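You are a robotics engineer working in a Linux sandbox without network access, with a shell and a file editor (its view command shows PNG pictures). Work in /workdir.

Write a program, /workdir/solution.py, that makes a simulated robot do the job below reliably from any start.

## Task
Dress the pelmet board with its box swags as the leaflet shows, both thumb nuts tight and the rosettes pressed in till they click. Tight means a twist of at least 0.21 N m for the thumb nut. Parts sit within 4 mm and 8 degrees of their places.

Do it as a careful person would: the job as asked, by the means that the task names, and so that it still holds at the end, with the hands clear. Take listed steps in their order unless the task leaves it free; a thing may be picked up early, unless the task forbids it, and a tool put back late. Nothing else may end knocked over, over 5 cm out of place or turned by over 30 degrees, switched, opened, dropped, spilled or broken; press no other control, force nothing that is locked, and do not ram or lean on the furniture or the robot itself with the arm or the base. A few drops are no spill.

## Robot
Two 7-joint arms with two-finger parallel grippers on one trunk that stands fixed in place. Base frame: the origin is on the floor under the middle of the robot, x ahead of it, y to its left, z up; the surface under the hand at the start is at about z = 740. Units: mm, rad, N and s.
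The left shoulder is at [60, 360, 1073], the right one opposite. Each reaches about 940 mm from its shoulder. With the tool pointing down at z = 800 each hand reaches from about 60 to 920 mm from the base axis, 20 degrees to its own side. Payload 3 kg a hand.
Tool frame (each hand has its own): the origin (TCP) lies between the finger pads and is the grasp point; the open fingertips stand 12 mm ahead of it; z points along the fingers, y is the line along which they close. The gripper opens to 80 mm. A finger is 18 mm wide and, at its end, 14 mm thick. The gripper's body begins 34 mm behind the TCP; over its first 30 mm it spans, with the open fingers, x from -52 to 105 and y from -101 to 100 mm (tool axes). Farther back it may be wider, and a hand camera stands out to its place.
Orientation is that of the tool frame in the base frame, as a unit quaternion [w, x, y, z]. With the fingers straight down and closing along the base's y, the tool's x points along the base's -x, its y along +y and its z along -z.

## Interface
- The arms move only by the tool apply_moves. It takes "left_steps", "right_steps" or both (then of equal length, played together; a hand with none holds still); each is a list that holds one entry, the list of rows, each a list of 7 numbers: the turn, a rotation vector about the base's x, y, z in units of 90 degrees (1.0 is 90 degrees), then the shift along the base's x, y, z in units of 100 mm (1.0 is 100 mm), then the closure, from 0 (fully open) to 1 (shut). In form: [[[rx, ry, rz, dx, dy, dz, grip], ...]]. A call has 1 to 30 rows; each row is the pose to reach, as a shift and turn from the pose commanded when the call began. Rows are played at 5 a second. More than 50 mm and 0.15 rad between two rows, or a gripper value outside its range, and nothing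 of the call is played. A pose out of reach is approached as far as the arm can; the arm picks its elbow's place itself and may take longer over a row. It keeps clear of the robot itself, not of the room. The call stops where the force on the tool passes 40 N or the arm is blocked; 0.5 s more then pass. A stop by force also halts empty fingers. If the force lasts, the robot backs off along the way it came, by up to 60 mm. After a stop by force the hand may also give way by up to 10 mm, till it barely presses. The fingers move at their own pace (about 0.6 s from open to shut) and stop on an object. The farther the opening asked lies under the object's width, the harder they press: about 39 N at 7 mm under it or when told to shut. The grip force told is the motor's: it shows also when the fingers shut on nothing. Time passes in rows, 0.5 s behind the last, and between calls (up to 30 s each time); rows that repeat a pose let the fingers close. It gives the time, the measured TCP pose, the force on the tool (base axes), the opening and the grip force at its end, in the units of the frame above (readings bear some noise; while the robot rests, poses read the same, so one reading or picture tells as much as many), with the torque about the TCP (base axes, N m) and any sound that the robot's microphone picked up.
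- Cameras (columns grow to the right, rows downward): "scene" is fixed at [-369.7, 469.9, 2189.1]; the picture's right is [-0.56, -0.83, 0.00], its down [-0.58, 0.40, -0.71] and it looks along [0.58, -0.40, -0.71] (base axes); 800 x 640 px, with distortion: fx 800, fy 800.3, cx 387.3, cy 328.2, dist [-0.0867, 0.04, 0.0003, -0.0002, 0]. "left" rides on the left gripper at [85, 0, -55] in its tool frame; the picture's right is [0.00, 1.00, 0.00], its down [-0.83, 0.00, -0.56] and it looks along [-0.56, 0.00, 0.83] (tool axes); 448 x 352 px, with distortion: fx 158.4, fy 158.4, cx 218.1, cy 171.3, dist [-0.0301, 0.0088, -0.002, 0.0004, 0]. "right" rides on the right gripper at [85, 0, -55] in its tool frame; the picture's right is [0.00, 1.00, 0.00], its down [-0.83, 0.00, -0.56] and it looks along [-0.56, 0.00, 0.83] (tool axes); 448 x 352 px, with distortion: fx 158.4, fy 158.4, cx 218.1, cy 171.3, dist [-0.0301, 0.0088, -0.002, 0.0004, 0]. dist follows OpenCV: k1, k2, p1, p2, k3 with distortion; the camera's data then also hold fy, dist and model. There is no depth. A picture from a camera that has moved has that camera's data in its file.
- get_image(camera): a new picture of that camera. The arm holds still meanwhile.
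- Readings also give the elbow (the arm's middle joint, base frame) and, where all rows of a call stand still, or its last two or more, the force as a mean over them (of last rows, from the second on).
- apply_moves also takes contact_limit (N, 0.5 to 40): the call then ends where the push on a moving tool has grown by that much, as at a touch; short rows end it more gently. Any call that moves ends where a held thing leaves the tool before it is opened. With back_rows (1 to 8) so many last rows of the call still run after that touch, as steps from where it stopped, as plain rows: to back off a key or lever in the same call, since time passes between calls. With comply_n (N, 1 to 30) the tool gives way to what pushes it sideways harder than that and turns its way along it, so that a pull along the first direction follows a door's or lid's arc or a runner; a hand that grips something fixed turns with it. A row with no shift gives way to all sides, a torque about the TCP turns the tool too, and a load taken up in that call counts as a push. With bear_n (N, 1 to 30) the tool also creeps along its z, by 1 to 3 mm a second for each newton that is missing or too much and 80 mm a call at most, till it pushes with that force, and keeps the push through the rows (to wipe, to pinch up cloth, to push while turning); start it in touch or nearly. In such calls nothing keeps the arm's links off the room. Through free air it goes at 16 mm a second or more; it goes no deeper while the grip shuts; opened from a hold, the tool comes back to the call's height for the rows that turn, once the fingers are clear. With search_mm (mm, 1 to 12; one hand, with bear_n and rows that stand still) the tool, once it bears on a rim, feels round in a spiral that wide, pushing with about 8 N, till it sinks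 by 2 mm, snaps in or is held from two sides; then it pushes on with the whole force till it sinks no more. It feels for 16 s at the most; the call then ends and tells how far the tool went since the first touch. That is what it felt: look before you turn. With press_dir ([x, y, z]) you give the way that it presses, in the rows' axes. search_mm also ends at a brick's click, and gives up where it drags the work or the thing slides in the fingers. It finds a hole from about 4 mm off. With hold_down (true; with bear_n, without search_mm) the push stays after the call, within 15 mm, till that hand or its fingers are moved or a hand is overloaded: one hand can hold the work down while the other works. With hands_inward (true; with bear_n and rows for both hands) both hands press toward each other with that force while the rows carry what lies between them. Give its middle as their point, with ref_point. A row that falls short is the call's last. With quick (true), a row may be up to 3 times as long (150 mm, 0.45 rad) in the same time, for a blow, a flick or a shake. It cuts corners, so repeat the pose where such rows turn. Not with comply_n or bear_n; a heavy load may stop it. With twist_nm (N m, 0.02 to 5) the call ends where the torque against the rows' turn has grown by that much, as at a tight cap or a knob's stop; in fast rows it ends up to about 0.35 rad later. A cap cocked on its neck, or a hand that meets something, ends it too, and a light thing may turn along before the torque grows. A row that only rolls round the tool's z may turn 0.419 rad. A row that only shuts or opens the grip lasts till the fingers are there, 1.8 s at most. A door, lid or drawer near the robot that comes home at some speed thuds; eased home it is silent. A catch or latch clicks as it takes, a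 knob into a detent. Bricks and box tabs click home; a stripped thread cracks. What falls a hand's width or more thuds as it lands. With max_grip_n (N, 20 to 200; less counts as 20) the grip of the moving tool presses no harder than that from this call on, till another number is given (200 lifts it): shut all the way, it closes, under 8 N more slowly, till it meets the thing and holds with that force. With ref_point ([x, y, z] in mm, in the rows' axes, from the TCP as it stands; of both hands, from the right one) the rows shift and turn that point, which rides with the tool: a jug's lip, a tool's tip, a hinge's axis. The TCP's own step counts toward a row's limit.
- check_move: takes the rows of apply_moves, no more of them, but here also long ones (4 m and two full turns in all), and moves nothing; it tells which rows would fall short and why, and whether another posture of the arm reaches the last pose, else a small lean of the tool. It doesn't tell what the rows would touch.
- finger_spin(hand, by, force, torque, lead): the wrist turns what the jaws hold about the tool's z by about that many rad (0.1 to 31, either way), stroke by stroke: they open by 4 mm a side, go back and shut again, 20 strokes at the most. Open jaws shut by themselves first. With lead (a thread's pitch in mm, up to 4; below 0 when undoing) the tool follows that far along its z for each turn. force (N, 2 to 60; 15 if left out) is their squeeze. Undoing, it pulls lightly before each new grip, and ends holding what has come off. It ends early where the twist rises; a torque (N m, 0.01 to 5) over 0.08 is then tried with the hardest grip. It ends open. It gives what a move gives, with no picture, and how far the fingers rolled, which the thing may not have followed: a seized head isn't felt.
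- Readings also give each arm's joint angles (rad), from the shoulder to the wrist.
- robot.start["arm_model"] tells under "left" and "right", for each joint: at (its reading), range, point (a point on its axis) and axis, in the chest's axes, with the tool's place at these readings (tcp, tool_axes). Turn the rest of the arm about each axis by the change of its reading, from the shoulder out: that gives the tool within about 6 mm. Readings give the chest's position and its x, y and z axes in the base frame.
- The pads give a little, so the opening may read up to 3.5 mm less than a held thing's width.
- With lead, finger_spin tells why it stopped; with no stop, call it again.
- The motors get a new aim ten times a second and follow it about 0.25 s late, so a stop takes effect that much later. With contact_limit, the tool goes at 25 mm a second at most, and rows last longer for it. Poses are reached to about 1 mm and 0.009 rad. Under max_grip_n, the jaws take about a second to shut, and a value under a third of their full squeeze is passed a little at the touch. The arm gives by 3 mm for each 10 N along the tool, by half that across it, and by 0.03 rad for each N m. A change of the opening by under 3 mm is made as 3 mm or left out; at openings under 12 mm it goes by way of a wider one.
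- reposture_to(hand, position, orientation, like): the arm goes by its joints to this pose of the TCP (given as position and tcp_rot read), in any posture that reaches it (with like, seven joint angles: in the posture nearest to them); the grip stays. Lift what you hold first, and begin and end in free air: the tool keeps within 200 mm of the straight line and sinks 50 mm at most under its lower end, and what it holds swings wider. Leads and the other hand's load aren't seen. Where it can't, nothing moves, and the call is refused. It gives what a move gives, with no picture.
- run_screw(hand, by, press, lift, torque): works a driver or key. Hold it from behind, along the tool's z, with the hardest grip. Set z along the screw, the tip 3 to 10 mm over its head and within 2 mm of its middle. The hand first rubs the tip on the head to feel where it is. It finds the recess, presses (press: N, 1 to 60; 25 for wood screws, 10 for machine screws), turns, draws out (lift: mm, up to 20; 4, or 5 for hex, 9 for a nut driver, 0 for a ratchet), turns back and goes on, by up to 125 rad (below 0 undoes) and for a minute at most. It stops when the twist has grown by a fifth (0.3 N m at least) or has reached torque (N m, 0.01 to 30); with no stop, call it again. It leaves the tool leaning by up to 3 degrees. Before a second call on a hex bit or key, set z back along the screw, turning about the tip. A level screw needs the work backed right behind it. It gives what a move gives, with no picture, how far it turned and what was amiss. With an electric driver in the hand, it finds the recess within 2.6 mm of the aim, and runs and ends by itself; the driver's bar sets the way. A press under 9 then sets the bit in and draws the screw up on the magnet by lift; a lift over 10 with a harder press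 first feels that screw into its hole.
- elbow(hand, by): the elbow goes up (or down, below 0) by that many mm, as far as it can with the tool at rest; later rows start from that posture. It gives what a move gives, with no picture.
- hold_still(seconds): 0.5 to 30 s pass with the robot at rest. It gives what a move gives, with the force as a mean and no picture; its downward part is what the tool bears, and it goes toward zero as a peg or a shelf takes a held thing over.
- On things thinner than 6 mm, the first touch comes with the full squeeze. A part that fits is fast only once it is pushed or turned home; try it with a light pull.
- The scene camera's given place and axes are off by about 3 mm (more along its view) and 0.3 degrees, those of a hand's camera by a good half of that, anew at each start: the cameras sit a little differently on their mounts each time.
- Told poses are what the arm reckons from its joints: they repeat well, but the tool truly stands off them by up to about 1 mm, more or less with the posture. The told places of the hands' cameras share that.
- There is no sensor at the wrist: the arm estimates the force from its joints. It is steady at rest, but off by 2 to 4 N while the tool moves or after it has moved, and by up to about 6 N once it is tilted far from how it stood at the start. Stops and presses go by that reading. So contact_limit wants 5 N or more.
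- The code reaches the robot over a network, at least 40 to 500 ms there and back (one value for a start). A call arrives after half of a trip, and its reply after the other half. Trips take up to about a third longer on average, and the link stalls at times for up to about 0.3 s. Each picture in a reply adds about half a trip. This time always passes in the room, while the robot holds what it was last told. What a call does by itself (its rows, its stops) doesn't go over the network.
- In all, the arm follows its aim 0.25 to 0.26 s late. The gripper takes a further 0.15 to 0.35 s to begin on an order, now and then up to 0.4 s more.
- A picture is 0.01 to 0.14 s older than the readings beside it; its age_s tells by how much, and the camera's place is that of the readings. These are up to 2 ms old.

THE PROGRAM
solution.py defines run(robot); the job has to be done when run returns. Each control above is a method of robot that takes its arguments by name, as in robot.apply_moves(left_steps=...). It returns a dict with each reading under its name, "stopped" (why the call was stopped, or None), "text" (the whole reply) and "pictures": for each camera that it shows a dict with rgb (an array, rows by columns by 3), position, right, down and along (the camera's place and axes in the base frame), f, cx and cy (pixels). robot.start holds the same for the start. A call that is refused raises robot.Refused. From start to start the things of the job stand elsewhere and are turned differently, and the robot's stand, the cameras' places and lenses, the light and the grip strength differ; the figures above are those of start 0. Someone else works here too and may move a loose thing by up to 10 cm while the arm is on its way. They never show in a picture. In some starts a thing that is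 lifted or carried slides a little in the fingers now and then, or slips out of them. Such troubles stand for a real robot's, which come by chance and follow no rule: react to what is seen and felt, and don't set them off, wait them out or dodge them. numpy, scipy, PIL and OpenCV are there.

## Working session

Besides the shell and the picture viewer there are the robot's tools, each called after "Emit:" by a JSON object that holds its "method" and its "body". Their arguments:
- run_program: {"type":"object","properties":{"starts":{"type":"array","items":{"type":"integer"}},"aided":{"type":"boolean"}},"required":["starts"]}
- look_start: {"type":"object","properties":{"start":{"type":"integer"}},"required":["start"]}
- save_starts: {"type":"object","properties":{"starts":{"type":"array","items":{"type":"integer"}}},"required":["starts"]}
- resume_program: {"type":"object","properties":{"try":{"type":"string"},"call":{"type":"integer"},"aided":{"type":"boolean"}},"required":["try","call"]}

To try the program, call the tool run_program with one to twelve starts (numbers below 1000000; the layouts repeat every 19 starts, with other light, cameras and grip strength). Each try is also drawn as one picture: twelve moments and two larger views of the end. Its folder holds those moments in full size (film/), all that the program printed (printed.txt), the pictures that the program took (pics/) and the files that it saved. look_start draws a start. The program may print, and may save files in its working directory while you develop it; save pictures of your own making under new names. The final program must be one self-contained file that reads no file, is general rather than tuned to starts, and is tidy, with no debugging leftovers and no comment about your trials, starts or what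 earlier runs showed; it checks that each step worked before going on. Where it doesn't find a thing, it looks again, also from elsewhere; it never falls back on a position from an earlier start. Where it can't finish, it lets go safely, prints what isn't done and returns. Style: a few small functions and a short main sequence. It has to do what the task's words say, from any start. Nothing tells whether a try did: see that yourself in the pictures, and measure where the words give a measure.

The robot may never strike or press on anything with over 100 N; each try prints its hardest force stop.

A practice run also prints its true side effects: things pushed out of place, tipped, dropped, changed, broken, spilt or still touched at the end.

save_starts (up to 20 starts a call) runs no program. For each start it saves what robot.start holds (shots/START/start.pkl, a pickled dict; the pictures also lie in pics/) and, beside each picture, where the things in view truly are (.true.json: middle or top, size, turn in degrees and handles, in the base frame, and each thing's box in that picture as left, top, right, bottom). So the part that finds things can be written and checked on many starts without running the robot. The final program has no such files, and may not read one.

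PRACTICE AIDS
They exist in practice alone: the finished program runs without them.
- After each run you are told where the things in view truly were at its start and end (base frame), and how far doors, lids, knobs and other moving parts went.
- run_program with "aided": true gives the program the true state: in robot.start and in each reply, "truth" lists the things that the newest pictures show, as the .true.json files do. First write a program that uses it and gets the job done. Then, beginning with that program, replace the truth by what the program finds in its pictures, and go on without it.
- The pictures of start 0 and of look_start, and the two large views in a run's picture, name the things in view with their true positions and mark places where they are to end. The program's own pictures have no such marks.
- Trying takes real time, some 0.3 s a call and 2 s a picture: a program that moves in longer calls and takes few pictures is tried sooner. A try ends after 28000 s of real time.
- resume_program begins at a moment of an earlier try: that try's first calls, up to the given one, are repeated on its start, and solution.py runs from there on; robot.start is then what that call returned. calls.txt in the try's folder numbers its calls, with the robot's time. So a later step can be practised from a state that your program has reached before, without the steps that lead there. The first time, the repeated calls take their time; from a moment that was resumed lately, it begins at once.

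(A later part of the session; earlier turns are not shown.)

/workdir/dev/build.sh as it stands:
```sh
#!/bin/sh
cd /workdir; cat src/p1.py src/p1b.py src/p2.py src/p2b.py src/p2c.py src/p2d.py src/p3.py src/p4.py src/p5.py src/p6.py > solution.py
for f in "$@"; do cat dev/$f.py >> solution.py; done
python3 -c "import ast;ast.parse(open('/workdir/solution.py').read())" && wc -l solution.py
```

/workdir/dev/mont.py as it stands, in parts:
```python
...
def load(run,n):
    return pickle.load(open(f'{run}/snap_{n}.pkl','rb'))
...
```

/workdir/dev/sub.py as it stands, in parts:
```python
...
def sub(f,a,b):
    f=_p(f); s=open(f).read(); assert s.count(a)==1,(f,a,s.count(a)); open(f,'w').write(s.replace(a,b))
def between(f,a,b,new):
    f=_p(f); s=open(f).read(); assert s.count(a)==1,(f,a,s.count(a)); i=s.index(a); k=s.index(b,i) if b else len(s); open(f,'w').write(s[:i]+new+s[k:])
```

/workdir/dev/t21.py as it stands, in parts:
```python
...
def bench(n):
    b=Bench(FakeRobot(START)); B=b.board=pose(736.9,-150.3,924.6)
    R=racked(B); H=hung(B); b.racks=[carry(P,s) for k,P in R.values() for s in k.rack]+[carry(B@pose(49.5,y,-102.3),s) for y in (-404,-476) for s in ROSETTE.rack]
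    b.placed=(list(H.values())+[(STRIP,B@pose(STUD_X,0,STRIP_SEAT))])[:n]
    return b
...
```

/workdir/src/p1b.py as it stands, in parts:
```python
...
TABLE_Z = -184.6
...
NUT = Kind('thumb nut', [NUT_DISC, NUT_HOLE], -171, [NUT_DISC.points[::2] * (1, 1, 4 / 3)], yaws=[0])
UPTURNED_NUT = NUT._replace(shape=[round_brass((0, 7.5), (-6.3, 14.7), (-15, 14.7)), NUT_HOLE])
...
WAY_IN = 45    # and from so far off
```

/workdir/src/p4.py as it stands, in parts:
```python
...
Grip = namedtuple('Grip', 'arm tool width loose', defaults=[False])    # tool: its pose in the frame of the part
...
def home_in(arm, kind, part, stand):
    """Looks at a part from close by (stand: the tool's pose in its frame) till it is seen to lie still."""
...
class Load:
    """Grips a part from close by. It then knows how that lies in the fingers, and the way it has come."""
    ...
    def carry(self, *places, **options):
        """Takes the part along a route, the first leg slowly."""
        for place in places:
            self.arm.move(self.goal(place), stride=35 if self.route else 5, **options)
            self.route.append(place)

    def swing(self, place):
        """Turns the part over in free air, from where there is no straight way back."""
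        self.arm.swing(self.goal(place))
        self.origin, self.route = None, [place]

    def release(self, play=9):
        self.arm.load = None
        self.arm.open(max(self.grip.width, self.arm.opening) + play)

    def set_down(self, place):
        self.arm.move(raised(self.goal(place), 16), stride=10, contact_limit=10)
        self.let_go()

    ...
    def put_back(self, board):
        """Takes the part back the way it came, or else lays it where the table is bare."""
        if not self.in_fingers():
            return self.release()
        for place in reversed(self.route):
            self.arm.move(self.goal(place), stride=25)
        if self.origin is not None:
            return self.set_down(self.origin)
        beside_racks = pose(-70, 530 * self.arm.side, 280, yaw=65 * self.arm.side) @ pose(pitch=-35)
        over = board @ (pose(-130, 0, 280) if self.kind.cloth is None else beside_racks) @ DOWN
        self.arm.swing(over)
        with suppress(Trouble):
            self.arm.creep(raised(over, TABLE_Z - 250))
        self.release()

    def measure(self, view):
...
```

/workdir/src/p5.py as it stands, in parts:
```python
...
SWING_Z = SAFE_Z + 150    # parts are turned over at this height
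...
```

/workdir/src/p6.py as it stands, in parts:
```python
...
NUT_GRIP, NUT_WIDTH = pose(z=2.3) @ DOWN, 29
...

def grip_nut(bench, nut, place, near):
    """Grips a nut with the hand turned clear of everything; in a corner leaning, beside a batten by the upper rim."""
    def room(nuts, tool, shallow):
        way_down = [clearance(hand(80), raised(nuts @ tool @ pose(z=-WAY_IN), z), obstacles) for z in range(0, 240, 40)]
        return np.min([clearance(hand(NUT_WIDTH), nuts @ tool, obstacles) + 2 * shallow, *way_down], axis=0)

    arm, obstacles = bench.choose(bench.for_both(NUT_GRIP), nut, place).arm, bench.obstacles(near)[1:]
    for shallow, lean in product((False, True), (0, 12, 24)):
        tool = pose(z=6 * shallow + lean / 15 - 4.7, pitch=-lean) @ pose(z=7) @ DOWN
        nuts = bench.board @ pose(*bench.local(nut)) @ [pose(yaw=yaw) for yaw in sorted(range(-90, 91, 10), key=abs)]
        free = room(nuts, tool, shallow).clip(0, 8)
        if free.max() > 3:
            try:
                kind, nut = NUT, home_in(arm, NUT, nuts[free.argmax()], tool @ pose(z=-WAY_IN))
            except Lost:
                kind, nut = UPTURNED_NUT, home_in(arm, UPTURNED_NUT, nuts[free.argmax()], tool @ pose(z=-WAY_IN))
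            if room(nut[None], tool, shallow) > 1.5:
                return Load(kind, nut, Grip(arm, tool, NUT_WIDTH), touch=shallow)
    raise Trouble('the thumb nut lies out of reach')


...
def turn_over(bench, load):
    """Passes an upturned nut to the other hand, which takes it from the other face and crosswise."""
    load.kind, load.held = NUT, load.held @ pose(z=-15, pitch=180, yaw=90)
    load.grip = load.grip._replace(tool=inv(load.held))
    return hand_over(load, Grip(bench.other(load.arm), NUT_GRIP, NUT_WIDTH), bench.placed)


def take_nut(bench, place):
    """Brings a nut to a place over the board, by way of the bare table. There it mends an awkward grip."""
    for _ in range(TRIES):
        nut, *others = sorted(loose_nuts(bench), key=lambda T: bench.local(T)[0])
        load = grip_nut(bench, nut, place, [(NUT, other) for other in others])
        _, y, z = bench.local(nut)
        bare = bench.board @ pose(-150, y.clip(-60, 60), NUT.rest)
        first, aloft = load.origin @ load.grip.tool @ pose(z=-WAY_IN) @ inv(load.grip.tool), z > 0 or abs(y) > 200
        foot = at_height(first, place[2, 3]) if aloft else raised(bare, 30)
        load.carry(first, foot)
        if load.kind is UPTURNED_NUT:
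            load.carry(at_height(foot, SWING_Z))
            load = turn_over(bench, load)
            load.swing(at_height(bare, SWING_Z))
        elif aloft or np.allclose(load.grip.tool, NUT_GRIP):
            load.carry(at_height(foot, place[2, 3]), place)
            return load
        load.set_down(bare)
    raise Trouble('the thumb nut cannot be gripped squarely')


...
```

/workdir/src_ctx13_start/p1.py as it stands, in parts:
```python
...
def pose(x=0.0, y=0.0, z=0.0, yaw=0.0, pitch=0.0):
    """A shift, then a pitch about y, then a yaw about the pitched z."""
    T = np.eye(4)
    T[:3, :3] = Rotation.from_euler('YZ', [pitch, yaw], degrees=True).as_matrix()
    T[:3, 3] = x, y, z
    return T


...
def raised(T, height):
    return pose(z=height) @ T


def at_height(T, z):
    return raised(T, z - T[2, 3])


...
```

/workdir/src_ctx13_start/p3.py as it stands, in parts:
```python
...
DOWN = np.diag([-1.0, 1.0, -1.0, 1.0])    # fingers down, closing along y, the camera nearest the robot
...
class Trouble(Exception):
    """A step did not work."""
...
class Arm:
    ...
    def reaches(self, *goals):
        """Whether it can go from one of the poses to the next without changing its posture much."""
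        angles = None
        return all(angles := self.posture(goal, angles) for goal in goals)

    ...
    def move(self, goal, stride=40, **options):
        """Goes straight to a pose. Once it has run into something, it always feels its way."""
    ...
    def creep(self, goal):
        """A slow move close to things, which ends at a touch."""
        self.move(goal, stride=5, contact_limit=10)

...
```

```bash
cd /workdir; cp -r src src_ctx14_start; cat src/p1.py src/p1b.py src/p2d.py; cat dev/f.sh dev/ra.sh dev/log.py; ls tries 2>/dev/null | tail -5; ls
```

```text
"""Dresses the pelmet board: swags, bell, tails, cover strip, thumb nuts, rosettes.

Poses are 4x4 matrices in the base frame (mm, degrees). In the frame of the board and of each
part, x points to the back, y along the board and z up.
"""
from collections import namedtuple
from contextlib import suppress
from itertools import product

import cv2
import numpy as np
from numpy.linalg import inv, norm
from scipy.ndimage import map_coordinates
from scipy.optimize import least_squares
from scipy.spatial import ConvexHull
from scipy.spatial.transform import Rotation


# ---------------------------------------------------------------- geometry

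def pose(x=0.0, y=0.0, z=0.0, yaw=0.0, pitch=0.0):
    """A shift, then a pitch about y, then a yaw about the pitched z."""
    T = np.eye(4)
    T[:3, :3] = Rotation.from_euler('YZ', [pitch, yaw], degrees=True).as_matrix()
    T[:3, 3] = x, y, z
    return T


def twist(step):
    """The pose for a shift (mm) and a rotation vector (degrees)."""
    T = pose(*step[:3])
    T[:3, :3] = Rotation.from_rotvec(step[3:], degrees=True).as_matrix()
    return T


def framed(origin, axes):
    T = pose(*origin)
    T[:3, :3] = Rotation.from_matrix(np.transpose(axes)).as_matrix()
    return T


def carry(T, points):
    return np.asarray(points, float) @ T[..., :3, :3].swapaxes(-1, -2) + T[..., None, :3, 3]


def gap(start, goal):
    """The shift and the turn (degrees) from one pose to another, in base axes."""
    turn = Rotation.from_matrix(goal[:3, :3] @ start[:3, :3].T).as_rotvec(degrees=True)
    return goal[:3, 3] - start[:3, 3], turn


def distance(start, goal):
    return norm(goal[:3, 3] - start[:3, 3])


def raised(T, height):
    return pose(z=height) @ T


def at_height(T, z):
    return raised(T, z - T[2, 3])


def heading(T):
    return np.degrees(np.arctan2(T[1, 0], T[0, 0]))


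def box(xs, ys, zs=(0,)):
    return np.array([(x, y, z) for x in xs for y in ys for z in zs], float)


def ring(x, y, z, radius):
    a = np.linspace(0, 2 * np.pi, 20, endpoint=False)
    return np.c_[x + radius * np.cos(a), y + radius * np.sin(a), np.full_like(a, z)]


# ---------------------------------------------------------------- shapes

Outline = namedtuple('Outline', 'points colour sign')    # convex; sign -1 for a hole
# rest and yaws: the height of its origin and the turns that it may have where it is stored.
# body and rack: convex solids. cloth: the red of its drape.
Kind = namedtuple('Kind', 'name shape rest body cloth rack yaws', defaults=(None, (), range(-40, 41, 5)))


def drapery(name, rest, length, depth, pitch, drape, cloth, rack):
    """A swag, tail or bell. The origin is on top of the plate that it hangs by, between the holes."""
    plate = box((11.2 - depth, 11.2), (-length / 2, length / 2), (0, -11.2))
    holes = [Outline(ring(0, side * pitch / 2, 0, 4.3), 'lit red', -1) for side in SIDES]
    return Kind(name, [Outline(plate, 'red', 1)] + holes, rest, [drape, plate], cloth, rack)


def moved(T, shape):
    return [outline._replace(points=carry(T, outline.points)) for outline in shape]


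def slab(xs, corners):
    return np.array([(x, y, z) for x in xs for y, z in corners], float)


def round_brass(*levels):
    return Outline(np.vstack([ring(0, 0, z, radius) for z, radius in levels]), 'gold', 1)


def peg_shape(ys):
    levels = (0, 3.8), (7.3, 3.8), (9.5, 2.6)
    return [Outline(np.vstack([ring(0, y, z, r) for z, r in levels]), 'brown', 1) for y in ys]


def strip_shape(stud=0):
    """The origin is on top, between the round holes; studs may stand out of these."""
    bores = [np.vstack([ring(0, side * STUD_Y, 0, 4.6), ring(0, side * STUD_Y, stud, 3.7)]) for side in SIDES]
    sockets = [box((-4.2, 4.2), (-4.2, 4.2)) + (SOCKET_X, side * SOCKET_Y, 0) for side in SIDES]
    return [Outline(box((-39, 13), (-236.3, 236.3)), 'red', 1)] + [Outline(hole, 'red', -1) for hole in bores + sockets]


def rosette_shape():
    """Arm, disc and button; the origin is on the arm, over its peg."""
    def upright(*rings):
        return np.vstack([ring(0, -8.2, x, r)[:, [2, 0, 1]] for x, r in rings])
    return [Outline(box((-45, 7.4), (-6.9, 6.9)), 'gilt', 1),
            Outline(upright((-46.6, 20.5), (-51.6, 20.5)), 'gold', 1),
            Outline(upright((-55.4, 6.4), (-57.7, 3.8)), 'red', 1)]


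# The board's frame has its origin on the ledge, in the middle of the row of pegs.
SIDES = 1, -1
LEDGE_Z = 924.6                      # above the floor
PEG_YS = [side * y for y in (18, 82, 146, 184, 220) for side in SIDES]
SWAG_Y, TAIL_Y = 114, 202
STUD_X, STUD_Y = 27.3, 110
SOCKET_X, SOCKET_Y = -24.8, 202.2    # the square holes, in the strip's frame
PLATE_SEAT, STRIP_SEAT = 11, 22.3    # heights of their tops over the ledge
NUT_SEAT, ROSETTE_SEAT = 15, 4       # heights of their tops over the strip

TABLE_Z = -184.6

SWAG_CLOTH = np.array([(x, y, z) for y in np.linspace(-109, 109, 7)
                       for x in (-15, y * y / 2100 - 26) for z in (-12, y * y / 165 - 130)])
SWAG_DRAPE = np.array([(x, y, z) for y in np.linspace(-111, 111, 7)
                       for x in (-13, y * y / 1250 - 31.5) for z in (-11, y * y / 185 - 131)])
TAIL_DRAPE = slab((-34, -24), [(-31.5, -11), (31.5, -11), (31.5, -168), (-31.5, -82)])
TAIL_CLOTH = slab((-32.5, -27), [(-28.5, -11), (29, -11), (29, -158), (-28.5, -80)])
BELL_CONE = np.array([(-24 - depth * np.sin(a), width * np.cos(a), z) for a in np.linspace(0, np.pi, 5)
                      for depth, width, z in ((9, 19, -11), (16, 30, -111))])
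SWAG_RACK = [box((-11, 11), (y - 11, y + 11), (0, -141)) for y in (-32, 32)] + [box((-11, 35), (-45, 45), (-132, -141))]
TALL_RACK = [box((-24, 11), (-32, 32), (0, -177)), box((-24, 32), (-32, 32), (-160, -177))]

SWAG = drapery('swag', -44.3, 104.4, 34, 64, SWAG_DRAPE, SWAG_CLOTH, SWAG_RACK)
BELL = drapery('bell', -8.3, 58, 48.4, 36, BELL_CONE, BELL_CONE, TALL_RACK)
TAILS = {side: drapery('tail', -8.3, 64.4, 50, 36, TAIL_DRAPE * (1, side, 1), TAIL_CLOTH * (1, side, 1), TALL_RACK)
         for side in SIDES}
STRIP = Kind('cover strip', strip_shape(), -164, [box((-39, 13), (-236, 236), (0, -11))], yaws=range(-40, 41, 2))
NUT_DISC, NUT_HOLE = round_brass((0, 14.7), (-9, 14.7)), Outline(ring(0, 0, 0, 3.8), 'lit gold', -1)
NUT = Kind('thumb nut', [NUT_DISC, NUT_HOLE], -171, [NUT_DISC.points[::2] * (1, 1, 4 / 3)], yaws=[0])
UPTURNED_NUT = NUT._replace(shape=[round_brass((0, 7.5), (-6.3, 14.7), (-15, 14.7)), NUT_HOLE])
STANDING_NUT = NUT._replace(shape=moved(pose(-4.5, pitch=-90), [NUT_DISC, round_brass((-7, 7), (-15, 7))]),
                            yaws=range(0, 360, 15))
ROSETTE = Kind('rosette', rosette_shape(), -102.3,
               [box((-45, 7.4), (-6.9, 6.9), (0, -3)), rosette_shape()[1].points[::2], box((-3.7, 3.7), (-3.7, 3.7), (-3, -12.5))],
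               rack=[box((-56, 16), (-36, 36), (-30, -83)), box((-38, 16), (-36, 36), (-3, -83))])
LEAFLET = Kind('leaflet', [], 0, [box((110, 200), (-300, 300), (-20, 400))])    # its red drawings are no parts

# The table, the board, its stand and the battens that the strip lies on.
FIXTURES = [box((-229, 600), (-700, 650), (TABLE_Z - 60, TABLE_Z)), box((-13, 70), (-238, 238), (-60, 12)),
            box((-12, 78), (-193, 193), (TABLE_Z, -169))]
FIXTURES += [box(xs, (side * y - half, side * y + half), zs) for side in SIDES for xs, y, half, zs in (
    ((20, 46), 140, 13, (-169, -60)), ((-144, -28), 146, 11, (TABLE_Z, -175)), ((23, 32), STUD_Y, 4, (12, 39)))]

PAD_RIM = np.array([(6.2, 51, 12.5), (6.0, 40.2, 12.2), (2.4, 37, 7.0), (-0.5, 37, 2.9),
                    (-6.2, 39.6, -5.4), (-6.3, 47.9, -5.6), (-1.0, 55.6, 2.1)])
OPEN_PADS = [Outline(PAD_RIM * (1, side, 1), 'dark', 1) for side in SIDES]    # in the tool's frame
FINGER = np.vstack([box((-9, 9), (0, 14), (12, -6)), box((-9, 9), (14, 36), [-34])])
PALM = [box((-26, 26), (-101, 101), (-34, -105)), box((-54, 0), (-18, 18), (-40, -80)),
        box((62, 105), (-22, 22), (-38, -80)), box((0, 90), (-22, 22), (-70, -130)),
        box((-48, 48), (-48, 48), (-105, -220)), np.vstack([ring(-41, -41, z, 32)[::2] for z in (-108, -150)])]
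PLAY = 18      # the fingers come in so much wider than the part
WAY_IN = 45    # and from so far off


# ---------------------------------------------------------------- grips and collisions

def fingers(opening):
    finger = FINGER + np.multiply.outer(opening / 2, (0, 1, 0))[..., None, :]
    return [finger, finger * (1, -1, 1)]


def hand(width):
    """The solids that a hand sweeps as it comes in to grip something that wide."""
    solids = fingers(np.minimum(width + PLAY, 80)) + PALM
    return [np.concatenate([solid, solid - (0, 0, WAY_IN)], -2) for solid in solids]


def facings(solid):
    normals = ConvexHull(solid.reshape(-1, *solid.shape[-2:])[0]).equations[:, :3]
    return np.unique((normals * np.sign(normals @ (1, 2.3, 4.7))[:, None]).round(3), axis=0)


def clearance(solids, poses, obstacles):
    """For each pose of the solids, how far they keep from the obstacles (up to 15 mm; below 0 where they overlap)."""
    least = np.full(len(poses), 15.0)
    for solid in solids:
        corners, own = carry(poses, solid), facings(solid) @ poses[:, :3, :3].swapaxes(1, 2)
        for obstacle in obstacles:
            apart = np.maximum(corners.min(1) - obstacle.max(0), obstacle.min(0) - corners.max(1)).max(1)
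            near = np.flatnonzero((apart < least) & (least > -10))
            if len(near):
                other = np.tile(facings(obstacle), (len(near), 1, 1))
                crossed = np.cross(own[near, :, None], other[:, None]).reshape(len(near), -1, 3)
                ways = np.concatenate([own[near], other, crossed + 1e-6], 1).swapaxes(1, 2)
                ways /= norm(ways, axis=1, keepdims=True)
                a, b = corners[near] @ ways, obstacle @ ways
                least[near] = np.minimum(least[near], np.maximum(a.min(1) - b.max(1), b.min(1) - a.max(1)).max(1))
    return least


def filling(solid):
    cells, planes = solid.min(0) + box(*[np.arange(1, length, 2) for length in np.ptp(solid, axis=0)]), ConvexHull(solid).equations
    return cells[(cells @ planes[:, :3].T + planes[:, 3]).max(1) < 0]


def pinches(solid):
    """Tool poses, widths and firmness of the grips across a solid along one of its axes, from all sides."""
    low, size, cells = solid.min(0), np.ptp(solid, axis=0), filling(solid)
    for axis in range(3):
        across = np.arange(3) != axis
        for spot in low + size * box(*[(np.arange(count) + 0.5) / count for count in across * (size // 42) * 2 + 1]):
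            aside = abs(cells - spot)[:, across].max(1)
            if aside.min() > 1.5:
                continue
            pinched = cells[aside < 8]
            extent = np.ptp(pinched, axis=0) + 2
            width, taper = extent[axis], np.ptp(cells[aside < 16, axis]) + 2 - extent[axis]
            spot[axis] = pinched[:, axis].min() + width / 2 - 1
            depths = (0, 9) if 8 * len(pinched) > 0.88 * extent.prod() else [0]
            if width < 68 and taper < 9 and extent[across].max() > 13:
                for side, angle, shallow in product(SIDES, range(0, 360, 15), depths):
                    tool = framed(spot, np.roll(np.diag([side, side, 1]), axis - 1, 1)) @ pose(pitch=angle)
                    yield tool @ pose(z=-shallow), width, taper < 5 and not shallow


def square_grips(kind):
    """The pinches that take a part as it lies, without running into it. The rosette's faces are too thin or too soft."""
    grips = []
    for roll, solid in product(range(0, 90, 15), kind.body):
        if not roll or solid is ROSETTE.body[1] or solid is SWAG_DRAPE:
            slant = twist((0, 0, 0, roll, 0, 0))
            grips += [(slant @ tool, width, firm) for tool, width, firm in pinches(carry(inv(slant), solid))
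                      if not (roll or kind is ROSETTE) or abs(tool[0, 1]) < 0.5 and width > 13]
    tools, widths, firm = map(np.array, zip(*grips))
    free = clearance(hand(widths), tools, kind.body) > 3
    return tools[free], widths[free], firm[free]


def loose_grips(kind, part, obstacles):
    """Tool poses and widths, the best first, that have any bit of a part between the pads and keep clear of the rest."""
    random = np.random.default_rng()
    cells = random.choice(np.vstack([filling(solid) for solid in kind.body]), 500)
    tools = np.tile(np.eye(4), (30000, 1, 1))
    tools[:, :3, :3], tools[:, :3, 3] = Rotation.random(len(tools)).as_matrix(), random.choice(cells, len(tools))
    for spread in (8, 6, 4, 0):
        tools = tools[(part @ tools)[:, 2, 2] < -0.6]
        x, y, z = carry(inv(tools), cells).T
        between = (abs(x) < 9) & (z < 10) & (z > -30)
        low, high = np.where(between, y, 40).min(0), np.where(between, y, -40).max(0)
        tools[:, :3, 3] += tools[:, :3, 1] * (low + high)[:, None] / 2
        widths = (high - low + 4).clip(0)
        room = np.minimum(clearance(hand(widths), part @ tools, obstacles), clearance(hand(widths), tools, kind.body))
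        askew = np.arccos(abs(tools[:, :3, 1]).max(1).clip(0, 1))
        best = np.argsort(8 * askew - 2 * room.clip(None, 3) - 2 * np.log(between.sum(0) + 1e-9))[:200]
        if not spread:
            return [(tools[i], widths[i]) for i in best[:40] if room[i] > 1 and widths[i] > 4]
        tools = np.r_[tools[best], jolt(np.repeat(tools[best], 6, 0), np.zeros(3), spread, random)]
#!/bin/sh
sed -E 's/ +/ /g; s/\.0([],])/\1/g; s/\[ /[/g; s/\. / /g; s/match v\[[0-9, ]*, ([0-9]+)\]/m v\1/; s/stopped in row//; s/the force on the tool (passed its limit|changed by as much as was asked)/FORCE/; s/\(the readings.*stop\)//' | cut -c1-${1:-170}
#!/bin/sh
# compact recovery story: ra.sh RUN "starts" [width]
for s in $2; do echo "--- $s"; awk '/AGAIN/{p=1} p' /workdir/runs/$1_start$s/log.txt | grep -E "DROP|match.*([0-9], [0-9]+, [0-9]+, [0-9]+, [0-9]+, [0-9]+\])|PLAN|!!|row [0-9]|AGAIN|HELD" | grep -vE "sink/|bear/|!! the held" | sed -E 's/up \[[^]]*\] TRUE/T/; s/ [0-9]+s$//; s/centre //; s/moved.*//; s/, \[[-0-9., ]*\], ([0-9]+\))/ \1/g; s/ call [0-9]+//; s/HELD.*/HELD/' | /workdir/dev/f.sh ${3:-125} | tr -d "'," | head -${4:-22}; done


# ================= development logging (not part of the final program) =================
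import pickle, sys
np.set_printoptions(suppress=True, precision=2, linewidth=200)
_LOG = open('log.txt', 'w', buffering=1)
_print = print
def _log(*a): _print(*a, file=_LOG)
_S = {'n': 0, 'bench': None, 'calls': 0, 'truth': {}}
def _six(T): return np.r_[T[:3, 3], Rotation.from_matrix(T[:3, :3]).as_rotvec(degrees=True)]
def _loc(T):
    b = _S['bench']
    return _six(T if b is None or b.board is None else inv(b.board) @ T)
_call, _view, _fit, _attempt, _binit, _search = Arm.call, Arm.view, fit, attempt, Bench.__init__, search
def _Bench(self, robot):
    _binit(self, robot); _S['bench'] = self; _truth(self.arms[0], robot.start)
Bench.__init__ = _Bench
def call(self, control, **a):
    try: r = _call(self, control, **a); _S['calls'] += 1
    except self.robot.Refused as e: _log('!! refused', control, e); raise
    l = self.reply; who = sys._getframe(2).f_code.co_name
    q = l[self.name + '_joint angles']
    if q[3] > 3.0 or control == 'reposture_to' and sys._getframe(2).f_code.co_name == 'travel': _log(f"      q c{_S['calls']} {who}", np.array(q), _loc(self.tool)[:3])
    if r or l.get('heard') or control == 'finger_spin' or who in ('sink', 'open', 'bear'):
        _log(f"  c{_S['calls']} t{l['clock']:.0f} {self.name[0]} {who}/{control[:6]}", _loc(self.tool @ DOWN), 'F', l[self.name + '_force'], 'o', self.opening, l.get('heard') or '', (r or '').replace('the force on the tool changed by as much as was asked', 'touch').replace('stopped in ', '').split(';')[0][:110], l.get('fingers rolled') or '')
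    return r
def _truth(self, l):
    for t in l.get('truth', []):
        old = _S['truth'].setdefault(t['name'], [])
        c = np.r_[t['centre'], t['yaw'], t['tilt']]
        if not any(norm(o[:3] - c[:3]) < 1.5 and abs(o[4] - c[4]) < 1.5 for o in old):
            old.append(c)
            if _S['calls'] > 1: _log('      TRUTH', t['name'], c, 'tool', self.tool[:3, 3])
Arm.call = call
def look(self):
    l = self.robot.get_image(camera=self.name); _S['calls'] += 1
    self.picture = l['pictures'][self.name]; old = self.tool
    self.tool = camera_pose(self.picture) @ self.mount
    if distance(old, self.tool) > 1.2: _log('      drift', _six(inv(old) @ self.tool))
    self.truth = l.get('truth'); _truth(self, l)
    return self.view()
Arm.look = look
def view(self):
    v = _view(self); _S['n'] += 1; v.n = _S['n']
    pickle.dump(dict(pic=self.picture, tool=self.tool, err=self.eye_error(), hand=self.name, opening=self.opening, board=_S['bench'].board, truth=getattr(self, 'truth', None)), open(f'v{v.n:03d}.pkl', 'wb'))
    return v
Arm.view = view
def fit(view, shape, guess, slack):
    f = _fit(view, shape, guess, slack); who = sys._getframe(1).f_code.co_name
    if who == '<listcomp>': who = 'measure'
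    if who == '<genexpr>': who = 'view' if shape is OPEN_PADS else 'onstud'
    if slack is FIRM: who = 'firm'
    if who not in ('search', 'view', 'is_a', 'firm'):
        _log(f"  c{_S['calls']} v{view.n} {who}", 'at', _loc(f.pose) if who not in ('measure', 'firm') else '', 'moved', _six(inv(guess) @ f.pose), f.shares)
        _S.setdefault('fits', []).append((view.n, who, [tuple(o) for o in shape], guess, slack, f.pose)); pickle.dump(_S['fits'], open('fits.pkl', 'wb'))
    return f
def search(view, shape, *a, **k):
    r = _search(view, shape, *a, **k)
    if sys._getframe(2).f_code.co_name != '<listcomp>': _log(f"  c{_S['calls']} v{view.n} search", ' | '.join(f'{_loc(f.pose)[[0, 1, 5]].round(1)} {f.shares.round(1)}' for f in r[:3]))
    return r
def attempt(step, bench, *a):
    _log('==', step.__name__, [getattr(x, 'name', x) for x in a[:2]], 'call', _S['calls'])
    r = _attempt(step, bench, *a)
    if step is survey: _log('   board', _six(bench.board), 'eye', [arm.eye_error() for arm in bench.arms])
    return r
def print(*a): _log('!!', *a); _print(f"c{_S['calls']}", *a)
_measure = Load.measure
def measure(self, view):
    _S.setdefault('held', []).append((view.n, self.kind.name, self.arm.name, self.held.copy(), self.arm.opening)); pickle.dump(_S['held'], open('held.pkl', 'wb'))
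    return _measure(self, view)
Load.measure = measure
import time
_find_fallen, _plan, _recheck, _match, _sight = find_fallen, plan, recheck, match, sight
def _desc(kind, T):
    L = inv(_S['bench'].board) @ T
    return f"centre {carry(L, middle(kind))[0].round(0)} up {L[2, :3].round(2)}"
def _true(kind, T):
    c = carry(T, middle(kind))[0]; ts = [t for arm in _S['bench'].arms for t in getattr(arm, 'truth', None) or [] if kind.name in t['name']]
    if not ts: return ''
    t = min(ts, key=lambda t: norm(t['centre'] - c))
    return f"TRUE {carry(inv(_S['bench'].board), t['centre'])[0].round(0)} tilt {t['tilt']} vs {np.degrees(np.arccos(T[2, 2])):.0f}"
def sight(view, kind, parts):
    _S['parts'] = [(k.name, k.body, T) for k, T in parts]; return _sight(view, kind, parts)
def match(sights, kind, poses, *a, **k):
    t = time.process_time(); T, q = _match(sights, kind, poses, *a, **k)
    _log(f"  c{_S['calls']} match v{[v.n for v, _ in sights]} q {q:.2f}", _desc(kind, T), _true(kind, T), ('moved %s' % _six(inv(poses[0]) @ T).round(1)) if len(poses) < 9 else '', f'{time.process_time() - t:.0f}s')
    _S.setdefault('matches', []).append(([v.n for v, _ in sights], kind.name, kind.body, None, T, poses[0], [np.int8(c[0] * 100) for _, c in sights], _S.get('parts'), [v.in_front for v, _ in sights])); pickle.dump(_S['matches'], open('matches.pkl', 'wb'))
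    return T, q
def recheck(kind, part, sights, plane):
    T = _recheck(kind, part, sights, plane)
    _log(f"  c{_S['calls']} match v{[v.n for v, _ in sights]} RE", _desc(kind, T), _true(kind, T), 'moved %s' % _six(inv(part) @ T).round(0))
    _S.setdefault('matches', []).append(([v.n for v, _ in sights], kind.name, kind.body, None, T, part, [np.int8(c[0] * 100) for _, c in sights], _S.get('parts'), [v.in_front for v, _ in sights])); pickle.dump(_S['matches'], open('matches.pkl', 'wb'))
    return T
def plan(bench, kind, part, goals, obstacles):
    t = time.process_time()
    _S.setdefault('plans', []).append((kind.name, kind.body, part, [(g.arm.name, g.tool, g.width) for g in goals], obstacles, bench.board, {k: bench.arms[0].robot.start[k] for k in bench.arms[0].robot.start if k != 'truth'})); pickle.dump(_S['plans'], open('plans.pkl', 'wb'))
    chain, route = _plan(bench, kind, part, goals, obstacles)
    _log('   PLAN', [(g.arm.name[0] + 'L' * g.loose, g.tool[:3, 3].round(0).tolist(), g.tool[:3, 2].round(1).tolist(), round(g.width)) for g in chain], 'down', (part @ chain[0].tool)[:3, 2].round(2), 'out', (_S['bench'].local(route[1]) - _S['bench'].local(part)).round(0), f'{time.process_time() - t:.0f}s')
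    return chain, route

_move0 = Arm.move
def _audit(self, goal, stride=40, **options):
    b = _S['bench']
    if b.board is not None and min(goal[2, 3], self.tool[2, 3]) < SAFE_Z + 20 and stride > 5 and 'contact_limit' not in options:
        sh, tu = gap(self.tool, goal); n = int(norm(sh) / 12) + 2; Ts = np.tile(self.tool, (n, 1, 1))
        for k, a in enumerate(np.linspace(0, 1, n)): Ts[k, :3, 3] += a * sh; Ts[k, :3, :3] = Rotation.from_rotvec(a * tu, degrees=True).as_matrix() @ self.tool[:3, :3]
        c = clearance(PALM, Ts, b.obstacles())
        if c.min() < 5: _log(f"   TIGHT c{_S['calls']} {sys._getframe(1).f_code.co_name}/{sys._getframe(2).f_code.co_name} {c.min():.0f} at", _loc(Ts[c.argmin()])[:3].round(0))
    return _move0(self, goal, stride, **options)
Arm.move = _audit
dev
pics
runs
shots
solution.py
src
src_ctx10_start
src_ctx11_start
src_ctx12_start
src_ctx13_start
src_ctx14_start
src_ctx7_start
start0
view
```

```bash
cd /workdir; awk '/^  c32[0-9] /{p=1} p' runs/067_start5/log.txt | dev/f.sh 170 | head -40; cat dev/x29.py dev/x31.py dev/x32.py dev/drop.py
```

```text
 c320 t809 r attempt/finger [27.36 -109.38 41.45 0.11 -0.16 -100.41] F [-0.4, -0.8, -0.2] o 42.4 17.453
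 c322 t841 r attempt/finger [27.36 -109.58 40.65 0.09 -0.34 32.57] F [-0.9, 0.3, -0.3] o 45.1 the twist at the wrist rose to the torque asked for 3.578
 c324 v60 check_placed at [27.09 -109.69 37.8 0 0.02 0.01] moved [-0.21 0.31 0.5 0 0.02 0.01] [0.86 1 ]
== AGAIN the left thumb nut
 c325 t845 r open/apply_ [27.36 -109.66 85.85 0.09 -0.34 32.57] F [-0.7, -0.4, -1] o 79.9 
 c328 v61 search [-82 -83 0.] [0.9 1 ] | [-120.2 136.5 0 ] [0.2 0.3] | [-81.6 -137.1 0 ] [0 0.4]
 c331 v62 home_in at [-80.71 -83.16 -170.83 0 0 -10.1 ] moved [1.29 0.1 0.12 -0 0 -0.1 ] [0.21 1 ]
 c335 v63 home_in at [-80.46 -83.49 -170.83 0 -0 -9.98] moved [1.59 -0.19 0.12 0 -0 0.02] [0.96 1 ]
 c336 t878 r open/apply_ [-92.79 -81.6 -124.27 -0.69 -11.95 -9.69] F [0, 1.1, -0.5] o 47.0 
 c338 t882 r open/apply_ [-81.38 -83.36 -168.27 -1.26 -11.97 -10.16] F [-0.9, -0.4, -0.6] o 27.0 
 c344 t896 l open/apply_ [-341.15 709.3 257.42 -0.26 -0 0.19] F [-0.1, 2.4, -1.8] o 79.9 
 TRUTH thumb nut [764 -260 956 -112 0.] tool [610.33 -10.2 1183.76]
 TRUTH thumb nut [610 -1 1183 -177 84.] tool [610.33 -10.2 1183.76]
 c350 m v66 RE centre [-128 152 258.] up [0.06 -0.99 0.15] TRUE [-128 151 258.] tilt 84 vs 81 moved [0 1 -1 3 0 1.]
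 c350 v66 hand_over at [-129.37 157.21 258.32 -81.24 -2.75 -2.51] moved [-1.54 0.43 -0.54 -0.09 0.28 0.18] [0.77 1 ]
 c352 t908 l open/apply_ [-129.89 203.91 266.69 -81.23 -2.58 -2.87] F [2.8, 5.1, -1] o 47.0 
 c354 t912 l open/apply_ [-129.76 159.41 259.71 -81.31 -2.84 -2.5 ] F [2.3, 5.8, 2] o 27.3 
 c355 t914 r open/apply_ [-127.76 140.92 258.92 66.76 61.93 -69.08] F [-4.1, 3.3, 2] o 37.9 
 c356 t915 r open/apply_ [-127.76 140.92 259.02 66.76 61.93 -69.08] F [-4, 3.2, 2] o 79.9 
 q c358 travel [-0.11 -0.24 -0.09 2.09 0.69 1.5 0.28] [-207.88 -178.5 273.78]
 q c359 travel [-0.21 -0.53 -0.24 2.13 -0.12 1.52 -0.41] [-335.46 -410.65 318.1 ]
!! the left hand cannot reach
 TRUTH thumb nut [401 560 1172 -157 3.] tool [607.65 -150.29 1034.73]
 c367 v67 search [-118.9 136.6 0 ] [0.3 0.4] | [-80.1 -136.8 -0 ] [0.1 0.4] | [-79.6 136.4 -0 ] [0.2 0.4]
 c369 v68 search [-119.3 138.6 0 ] [0.2 0.4] | [-120.4 387 -0 ] [0.2 0.3] | [-139 348.5 0 ] [0.5 0 ]
 c371 v69 search [-141.2 -410 0 ] [0 0.5] | [-118.3 -159.7 -0 ] [0.1 0.4] | [-138.7 -349.1 0 ] [0.5 0 ]
 c373 v70 search [-25.4 244 0 ] [0.1 0.4] | [-26 -244 0.] [0.1 0.4] | [-79.5 153.3 -0 ] [0.4 0 ]
 c375 t954 l open/apply_ [-341.36 709.6 256.82 -0.03 -0.34 0.19] F [-0.1, 0.3, -0.6] o 79.9 thud, thud 
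 TRUTH thumb nut [401 559 7 -157 0.] tool [679.32 248.92 1075.42]
 c377 v71 search [75.2 454.9 -0 ] [0.4 0.3] | [-145.9 337.5 0 ] [0.4 0.2] | [-144.5 422.9 0 ] [0.3 0.2]
 c380 v72 search [89.7 -499.3 -0 ] [0.7 0.1] | [31.5 -396.4 0 ] [0.5 0 ] | [32.9 -500.2 0 ] [0.4 0 ]
 c383 v73 search [-115.4 359.8 0 ] [0.3 0.4] | [-267.6 456.1 -0 ] [0.3 0.2] | [144.4 259.1 0 ] [0.4 0 ]
 c386 v74 search [41.2 -408.8 -0 ] [0.6 0.2] | [48.9 -515.6 -0 ] [0.6 0 ] | [39.3 -490.3 -0 ] [0.4 0.2]
 c389 v75 search [60.6 697.3 0 ] [0.3 0.4] | [-151.3 302.3 -0 ] [0.5 0 ] | [-145.3 361.4 0 ] [0.2 0 ]
 c392 v76 search [85.3 -369.9 -0 ] [0.6 0.2] | [85.2 -469 -0 ] [0.5 0 ] | [21.3 -392.4 -0 ] [0.3 0.2]
 c394 v77 search [26.7 -110 -0.1] [1 1.] | [-18.2 203.3 -0 ] [0.1 0.3] | [-18 -25.3 0 ] [0.2 0.2]
 c396 v78 search [27.7 -109.7 0 ] [0.8 1 ] | [-17 -40.4 -0 ] [0.1 0.4] | [-16.6 -202.9 -0 ] [0.1 0.2]
 c398 v79 search [-83.4 145.3 -90.2] [0.7 0.2] | [-117.2 -146.3 90 ] [0.7 0.1] | [-84.5 -146.4 90.1] [0.7 0.1]
 c400 v80 search [-82.2 -138.9 -90 ] [0.4 0.4] | [-147.4 347.7 0.5] [0.5 0 ] | [-146.5 407.5 165.1] [0.3 0.1]
 c402 v81 search [-82.7 -146.4 -89.5] [0.5 0.4] | [-143.6 -410.1 -165.1] [0.3 0.2] | [-114 -402.4 -165.1] [0.3 0 ]

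# ================= repeated drops of one part (experiments only) =================
def _again(bench, number, drops, seed, span=(0.05, 0.92)):
    _, step, *a = STEPS[number]; rng = _D['rng'] = np.random.default_rng(seed); st = {'left': drops, 'route': None}
    put_on = Load.put_on
    def patched(load, *b, **k):
        if st['route'] is None: st['route'] = [T for T in load.route if bench.local(T)[2] > -175][load.kind.name != 'tail':]
        else:
            view = load.arm.look(); before = load.held
            try: load.measure(view)
            except Trouble as t: _log('!! MEASURE', t); raise
            _log('   HELD', _true(load.kind, load.arm.tool @ load.held), 'est', carry(inv(bench.board) @ load.arm.tool @ load.held, middle(load.kind))[0].round(0))
        if st['left'] == 0: return put_on(load, *b, **k)
        st['left'] -= 1; route = st['route']; legs = np.array([distance(p, q) for p, q in zip(route, route[1:])])
        at = rng.uniform(*span) * legs.sum(); first = np.searchsorted(legs.cumsum(), at)
        load.left = 1e9; load.carry(*route[first:][::-1]); load.left = at - legs[:first].sum(); load.carry(*route[first + 1:])
    Load.put_on = patched
    find = Bench.find
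    def only_one(self, kind, lookouts, count=1):
        if kind is ROSETTE and st['route'] is not None: raise Lost('dropped')
        return find(self, kind, lookouts, count)
    Bench.find = only_one
    try:
        fails = 0
        while fails < 3:
            try: _D['n'] = 0; step(bench, *a); _print('PLACED after', drops - st['left'], 'drops'); return True
            except Trouble as t:
                fails = 0 if 'left the tool' in str(t) else fails + 1 + ('out of reach' in str(t)) * 0.6 - ('drawn out' in str(t)) * 0.4
                print(t)
                for arm in bench.arms:
                    if arm.load:
                        with suppress(Trouble): arm.load.put_back(bench.board)
        _print('LOST after', drops - st['left'], 'drops')
    finally: Load.put_on = put_on; Bench.find = find

def _drops(robot, firsts, last, per=2, most=5):
    global print
    _seed(robot); rng = _D['rng']; first = rng.choice(firsts); bench = Bench(robot); print = lambda *a: _log('!!', *a)
    for number, (_, step, *a) in enumerate(STEPS[:last + 1]):
        if number < first or step in (tighten, press_rosette): attempt(step, bench, *a); continue
        _log('== AGAIN', STEPS[number][0]); _print(STEPS[number][0], end=': ')
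        most -= per
        if not _again(bench, number, per, rng.integers(1000)) or most <= 0: break


_free = free_strip
def _shove(bench):
    global FRONT_X
    strip = _free(bench); FRONT_X = -125 - _D['rng'].uniform(7, 22); _print('shove', round(FRONT_X))
    try: draw_forward(bench, strip)
    finally: FRONT_X = -125
STEPS[1] = ('shove', _shove)
def run(robot): _drops(robot, (8,), 10, 2, 4)


# ================= drop injector (experiments only) =================
import zlib
_D = {'plan': {}, 'rng': None}
_LEN = {'swag': 380, 'bell': 530, 'tail': 250, 'cover strip': 370, 'thumb nut': 520, 'rosette': 480}
_move = Arm.move
def _drop_move(self, goal, stride=40, **options):
    load = self.load
    if load is None or sys._getframe(1).f_code.co_name != 'carry' or sys._getframe(2).f_code.co_name in ('retrieve', 'clear_nuts'): return _move(self, goal, stride, **options)
    if not hasattr(load, 'left'):
        load.left = _D['rng'].uniform(*_D.get('range', (0.12, 1))) * _LEN[load.kind.name] if _D['plan'].pop(load.kind.name, 0) else 1e9
    d = distance(self.tool, goal)
    if d < load.left: load.left -= d; return _move(self, goal, stride, **options)
    shift, turn = gap(self.tool, goal); rows = int(max(d / 35, norm(turn) / 7)) + 1
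    whole = np.r_[turn / 90, shift / 100]; at = int(load.left / d * rows); loose = 1 - min(load.grip.width + 14, 80) / 80
    path = [(whole * min(r, at + 2, rows) / rows).tolist() + [loose if r > at else 1.0] for r in range(1, at + 5)]
    self.call('apply_moves', **{self.name + '_steps': [path]})
    self.call('hold_still', seconds=1.5)
    _log('   DROP', load.kind.name, 'near', _loc(self.tool @ load.held)[:3].round(0), 'call', _S['calls'])
    self.closure = loose; self.open(0)
    raise Trouble('the held thing left the tool')
Arm.move = _drop_move
def _seed(robot): _D['rng'] = np.random.default_rng(zlib.crc32(np.asarray(robot.start['pictures']['right']['position']).tobytes()))
def _run(robot, steps, names):
    _seed(robot); bench = Bench(robot)
    for number in steps:
        _, step, *a = STEPS[number]
        name = a[0].name if step is hang else {lay_strip: 'cover strip', set_nut: 'thumb nut', set_rosette: 'rosette'}.get(step)
        _D['plan'] = {name: 1} if name in names else {}; _D['kind'] = None
        if step in (tighten, press_rosette) and _D.get('failed') == number - 1: continue
        try: attempt(step, bench, *a)
        except (Trouble, Enough) as t:
            _print('GAVE UP', number, t); _D['kind'] = None; _D['failed'] = number
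            if number < 8: break
    else: _print('ALL DONE')
_retrieve = retrieve
class Enough(Exception): pass
def retrieve(bench, kind, *a):
    _D['n'] = _D.get('n', 0) + 1 if _D.get('kind') is kind else 1
    _D['kind'] = kind
    if _D['n'] > 2: raise Enough('enough')
    return _retrieve(bench, kind, *a)
```

```bash
cd /workdir; cat dev/sub.py; cat > /tmp/e1.py <<'EOF'
import sys; sys.path.insert(0,'/workdir/dev')
from sub import *
sub('p4', '''        beside_racks = pose(-70, 530 * self.arm.side, 280, yaw=65 * self.arm.side) @ pose(pitch=-35)
        over = board @ (pose(-130, 0, 280) if self.kind.cloth is None else beside_racks) @ DOWN
        self.arm.swing(over)
        with suppress(Trouble):
            self.arm.creep(raised(over, TABLE_Z - 250))
        self.release()
''', '''        over = board @ pose(-130, 80 * self.arm.side, 280) @ DOWN
        if self.kind.cloth is not None or not self.arm.reaches(over):
            over = board @ pose(-70, 530 * self.arm.side, 280, yaw=65 * self.arm.side) @ pose(pitch=-35) @ DOWN
        self.arm.swing(over)
        with suppress(Trouble):
            self.arm.creep(at_height(over, board[2, 3] + TABLE_Z + 20))
        self.release()
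        self.arm.move(self.arm.tool @ pose(z=-30), stride=15)
''')
sub('p6', '''def grip_nut(bench, nut, place, near):''', '''def see_nut(arm, nut, stand):
    """Which way up a nut lies (None if it leans on something), and its pose."""
    for kind in NUT, UPTURNED_NUT:
        with suppress(Lost):
            return kind, home_in(arm, kind, nut, stand)
    return None, nut


def grip_nut(bench, nut, place, near):''')
sub('p6', '''            try:
                kind, nut = NUT, home_in(arm, NUT, nuts[free.argmax()], tool @ pose(z=-WAY_IN))
            except Lost:
                kind, nut = UPTURNED_NUT, home_in(arm, UPTURNED_NUT, nuts[free.argmax()], tool @ pose(z=-WAY_IN))
            if room(nut[None], tool, shallow) > 1.5:
                return Load(kind, nut, Grip(arm, tool, NUT_WIDTH), touch=shallow)
''', '''            kind, nut = see_nut(arm, nuts[free.argmax()], tool @ pose(z=-WAY_IN))
            if room(nut[None], tool, shallow) > 1.5:
                return Load(kind or NUT, nut, Grip(arm, tool, NUT_WIDTH, loose=not kind), touch=shallow or not kind)
''')
between('p6', '''        bare = bench.board @ pose(-150, y.clip(-60, 60), NUT.rest)''', '''    raise Trouble('the thumb nut cannot be gripped squarely')''', '''        bare = bench.board @ pose(-150, y.clip(-60, 60), NUT.rest)
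        first, aloft = pose(*-22 * load.arm.tool[:3, 2]) @ load.origin, z > 0 or abs(y) > 200
        foot = at_height(first, place[2, 3]) if aloft else raised(bare, 22)
        load.carry(first, foot)
        if load.kind is UPTURNED_NUT:
            load.carry(at_height(foot, SWING_Z))
            turn_over(bench, load).put_back(bench.board)
        elif aloft or np.allclose(load.grip.tool, NUT_GRIP) and not load.grip.loose:
            load.carry(at_height(foot, place[2, 3]), place)
            return load
        else:
            load.set_down(bare)
''')
EOF
python3 /tmp/e1.py; sed -n '/^def take_nut/,/^def set_nut/p' src/p6.py
```

```text
def _p(f): return '/workdir/' + (f if '.' in f else f'src/{f}.py')
def sub(f,a,b):
    f=_p(f); s=open(f).read(); assert s.count(a)==1,(f,a,s.count(a)); open(f,'w').write(s.replace(a,b))
def between(f,a,b,new):
    f=_p(f); s=open(f).read(); assert s.count(a)==1,(f,a,s.count(a)); i=s.index(a); k=s.index(b,i) if b else len(s); open(f,'w').write(s[:i]+new+s[k:])
def take_nut(bench, place):
    """Brings a nut to a place over the board, by way of the bare table. There it mends an awkward grip."""
    for _ in range(TRIES):
        nut, *others = sorted(loose_nuts(bench), key=lambda T: bench.local(T)[0])
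        load = grip_nut(bench, nut, place, [(NUT, other) for other in others])
        _, y, z = bench.local(nut)
        bare = bench.board @ pose(-150, y.clip(-60, 60), NUT.rest)
        first, aloft = pose(*-22 * load.arm.tool[:3, 2]) @ load.origin, z > 0 or abs(y) > 200
        foot = at_height(first, place[2, 3]) if aloft else raised(bare, 22)
        load.carry(first, foot)
        if load.kind is UPTURNED_NUT:
            load.carry(at_height(foot, SWING_Z))
            turn_over(bench, load).put_back(bench.board)
        elif aloft or np.allclose(load.grip.tool, NUT_GRIP) and not load.grip.loose:
            load.carry(at_height(foot, place[2, 3]), place)
            return load
        else:
            load.set_down(bare)
    raise Trouble('the thumb nut cannot be gripped squarely')


def set_nut(bench, side):
```

```bash
cd /workdir; echo "

def run(robot): _drops(robot, (8,), 10, 2, 4)" > dev/x32.py; sed -i 's/def _again(bench, number, drops, seed, span=(0.05, 0.92))/def _again(bench, number, drops, seed, span=(0.0, 0.72))/' dev/x31.py; dev/build.sh log drop x29 x31 x32
```

```text
1709 solution.py
```

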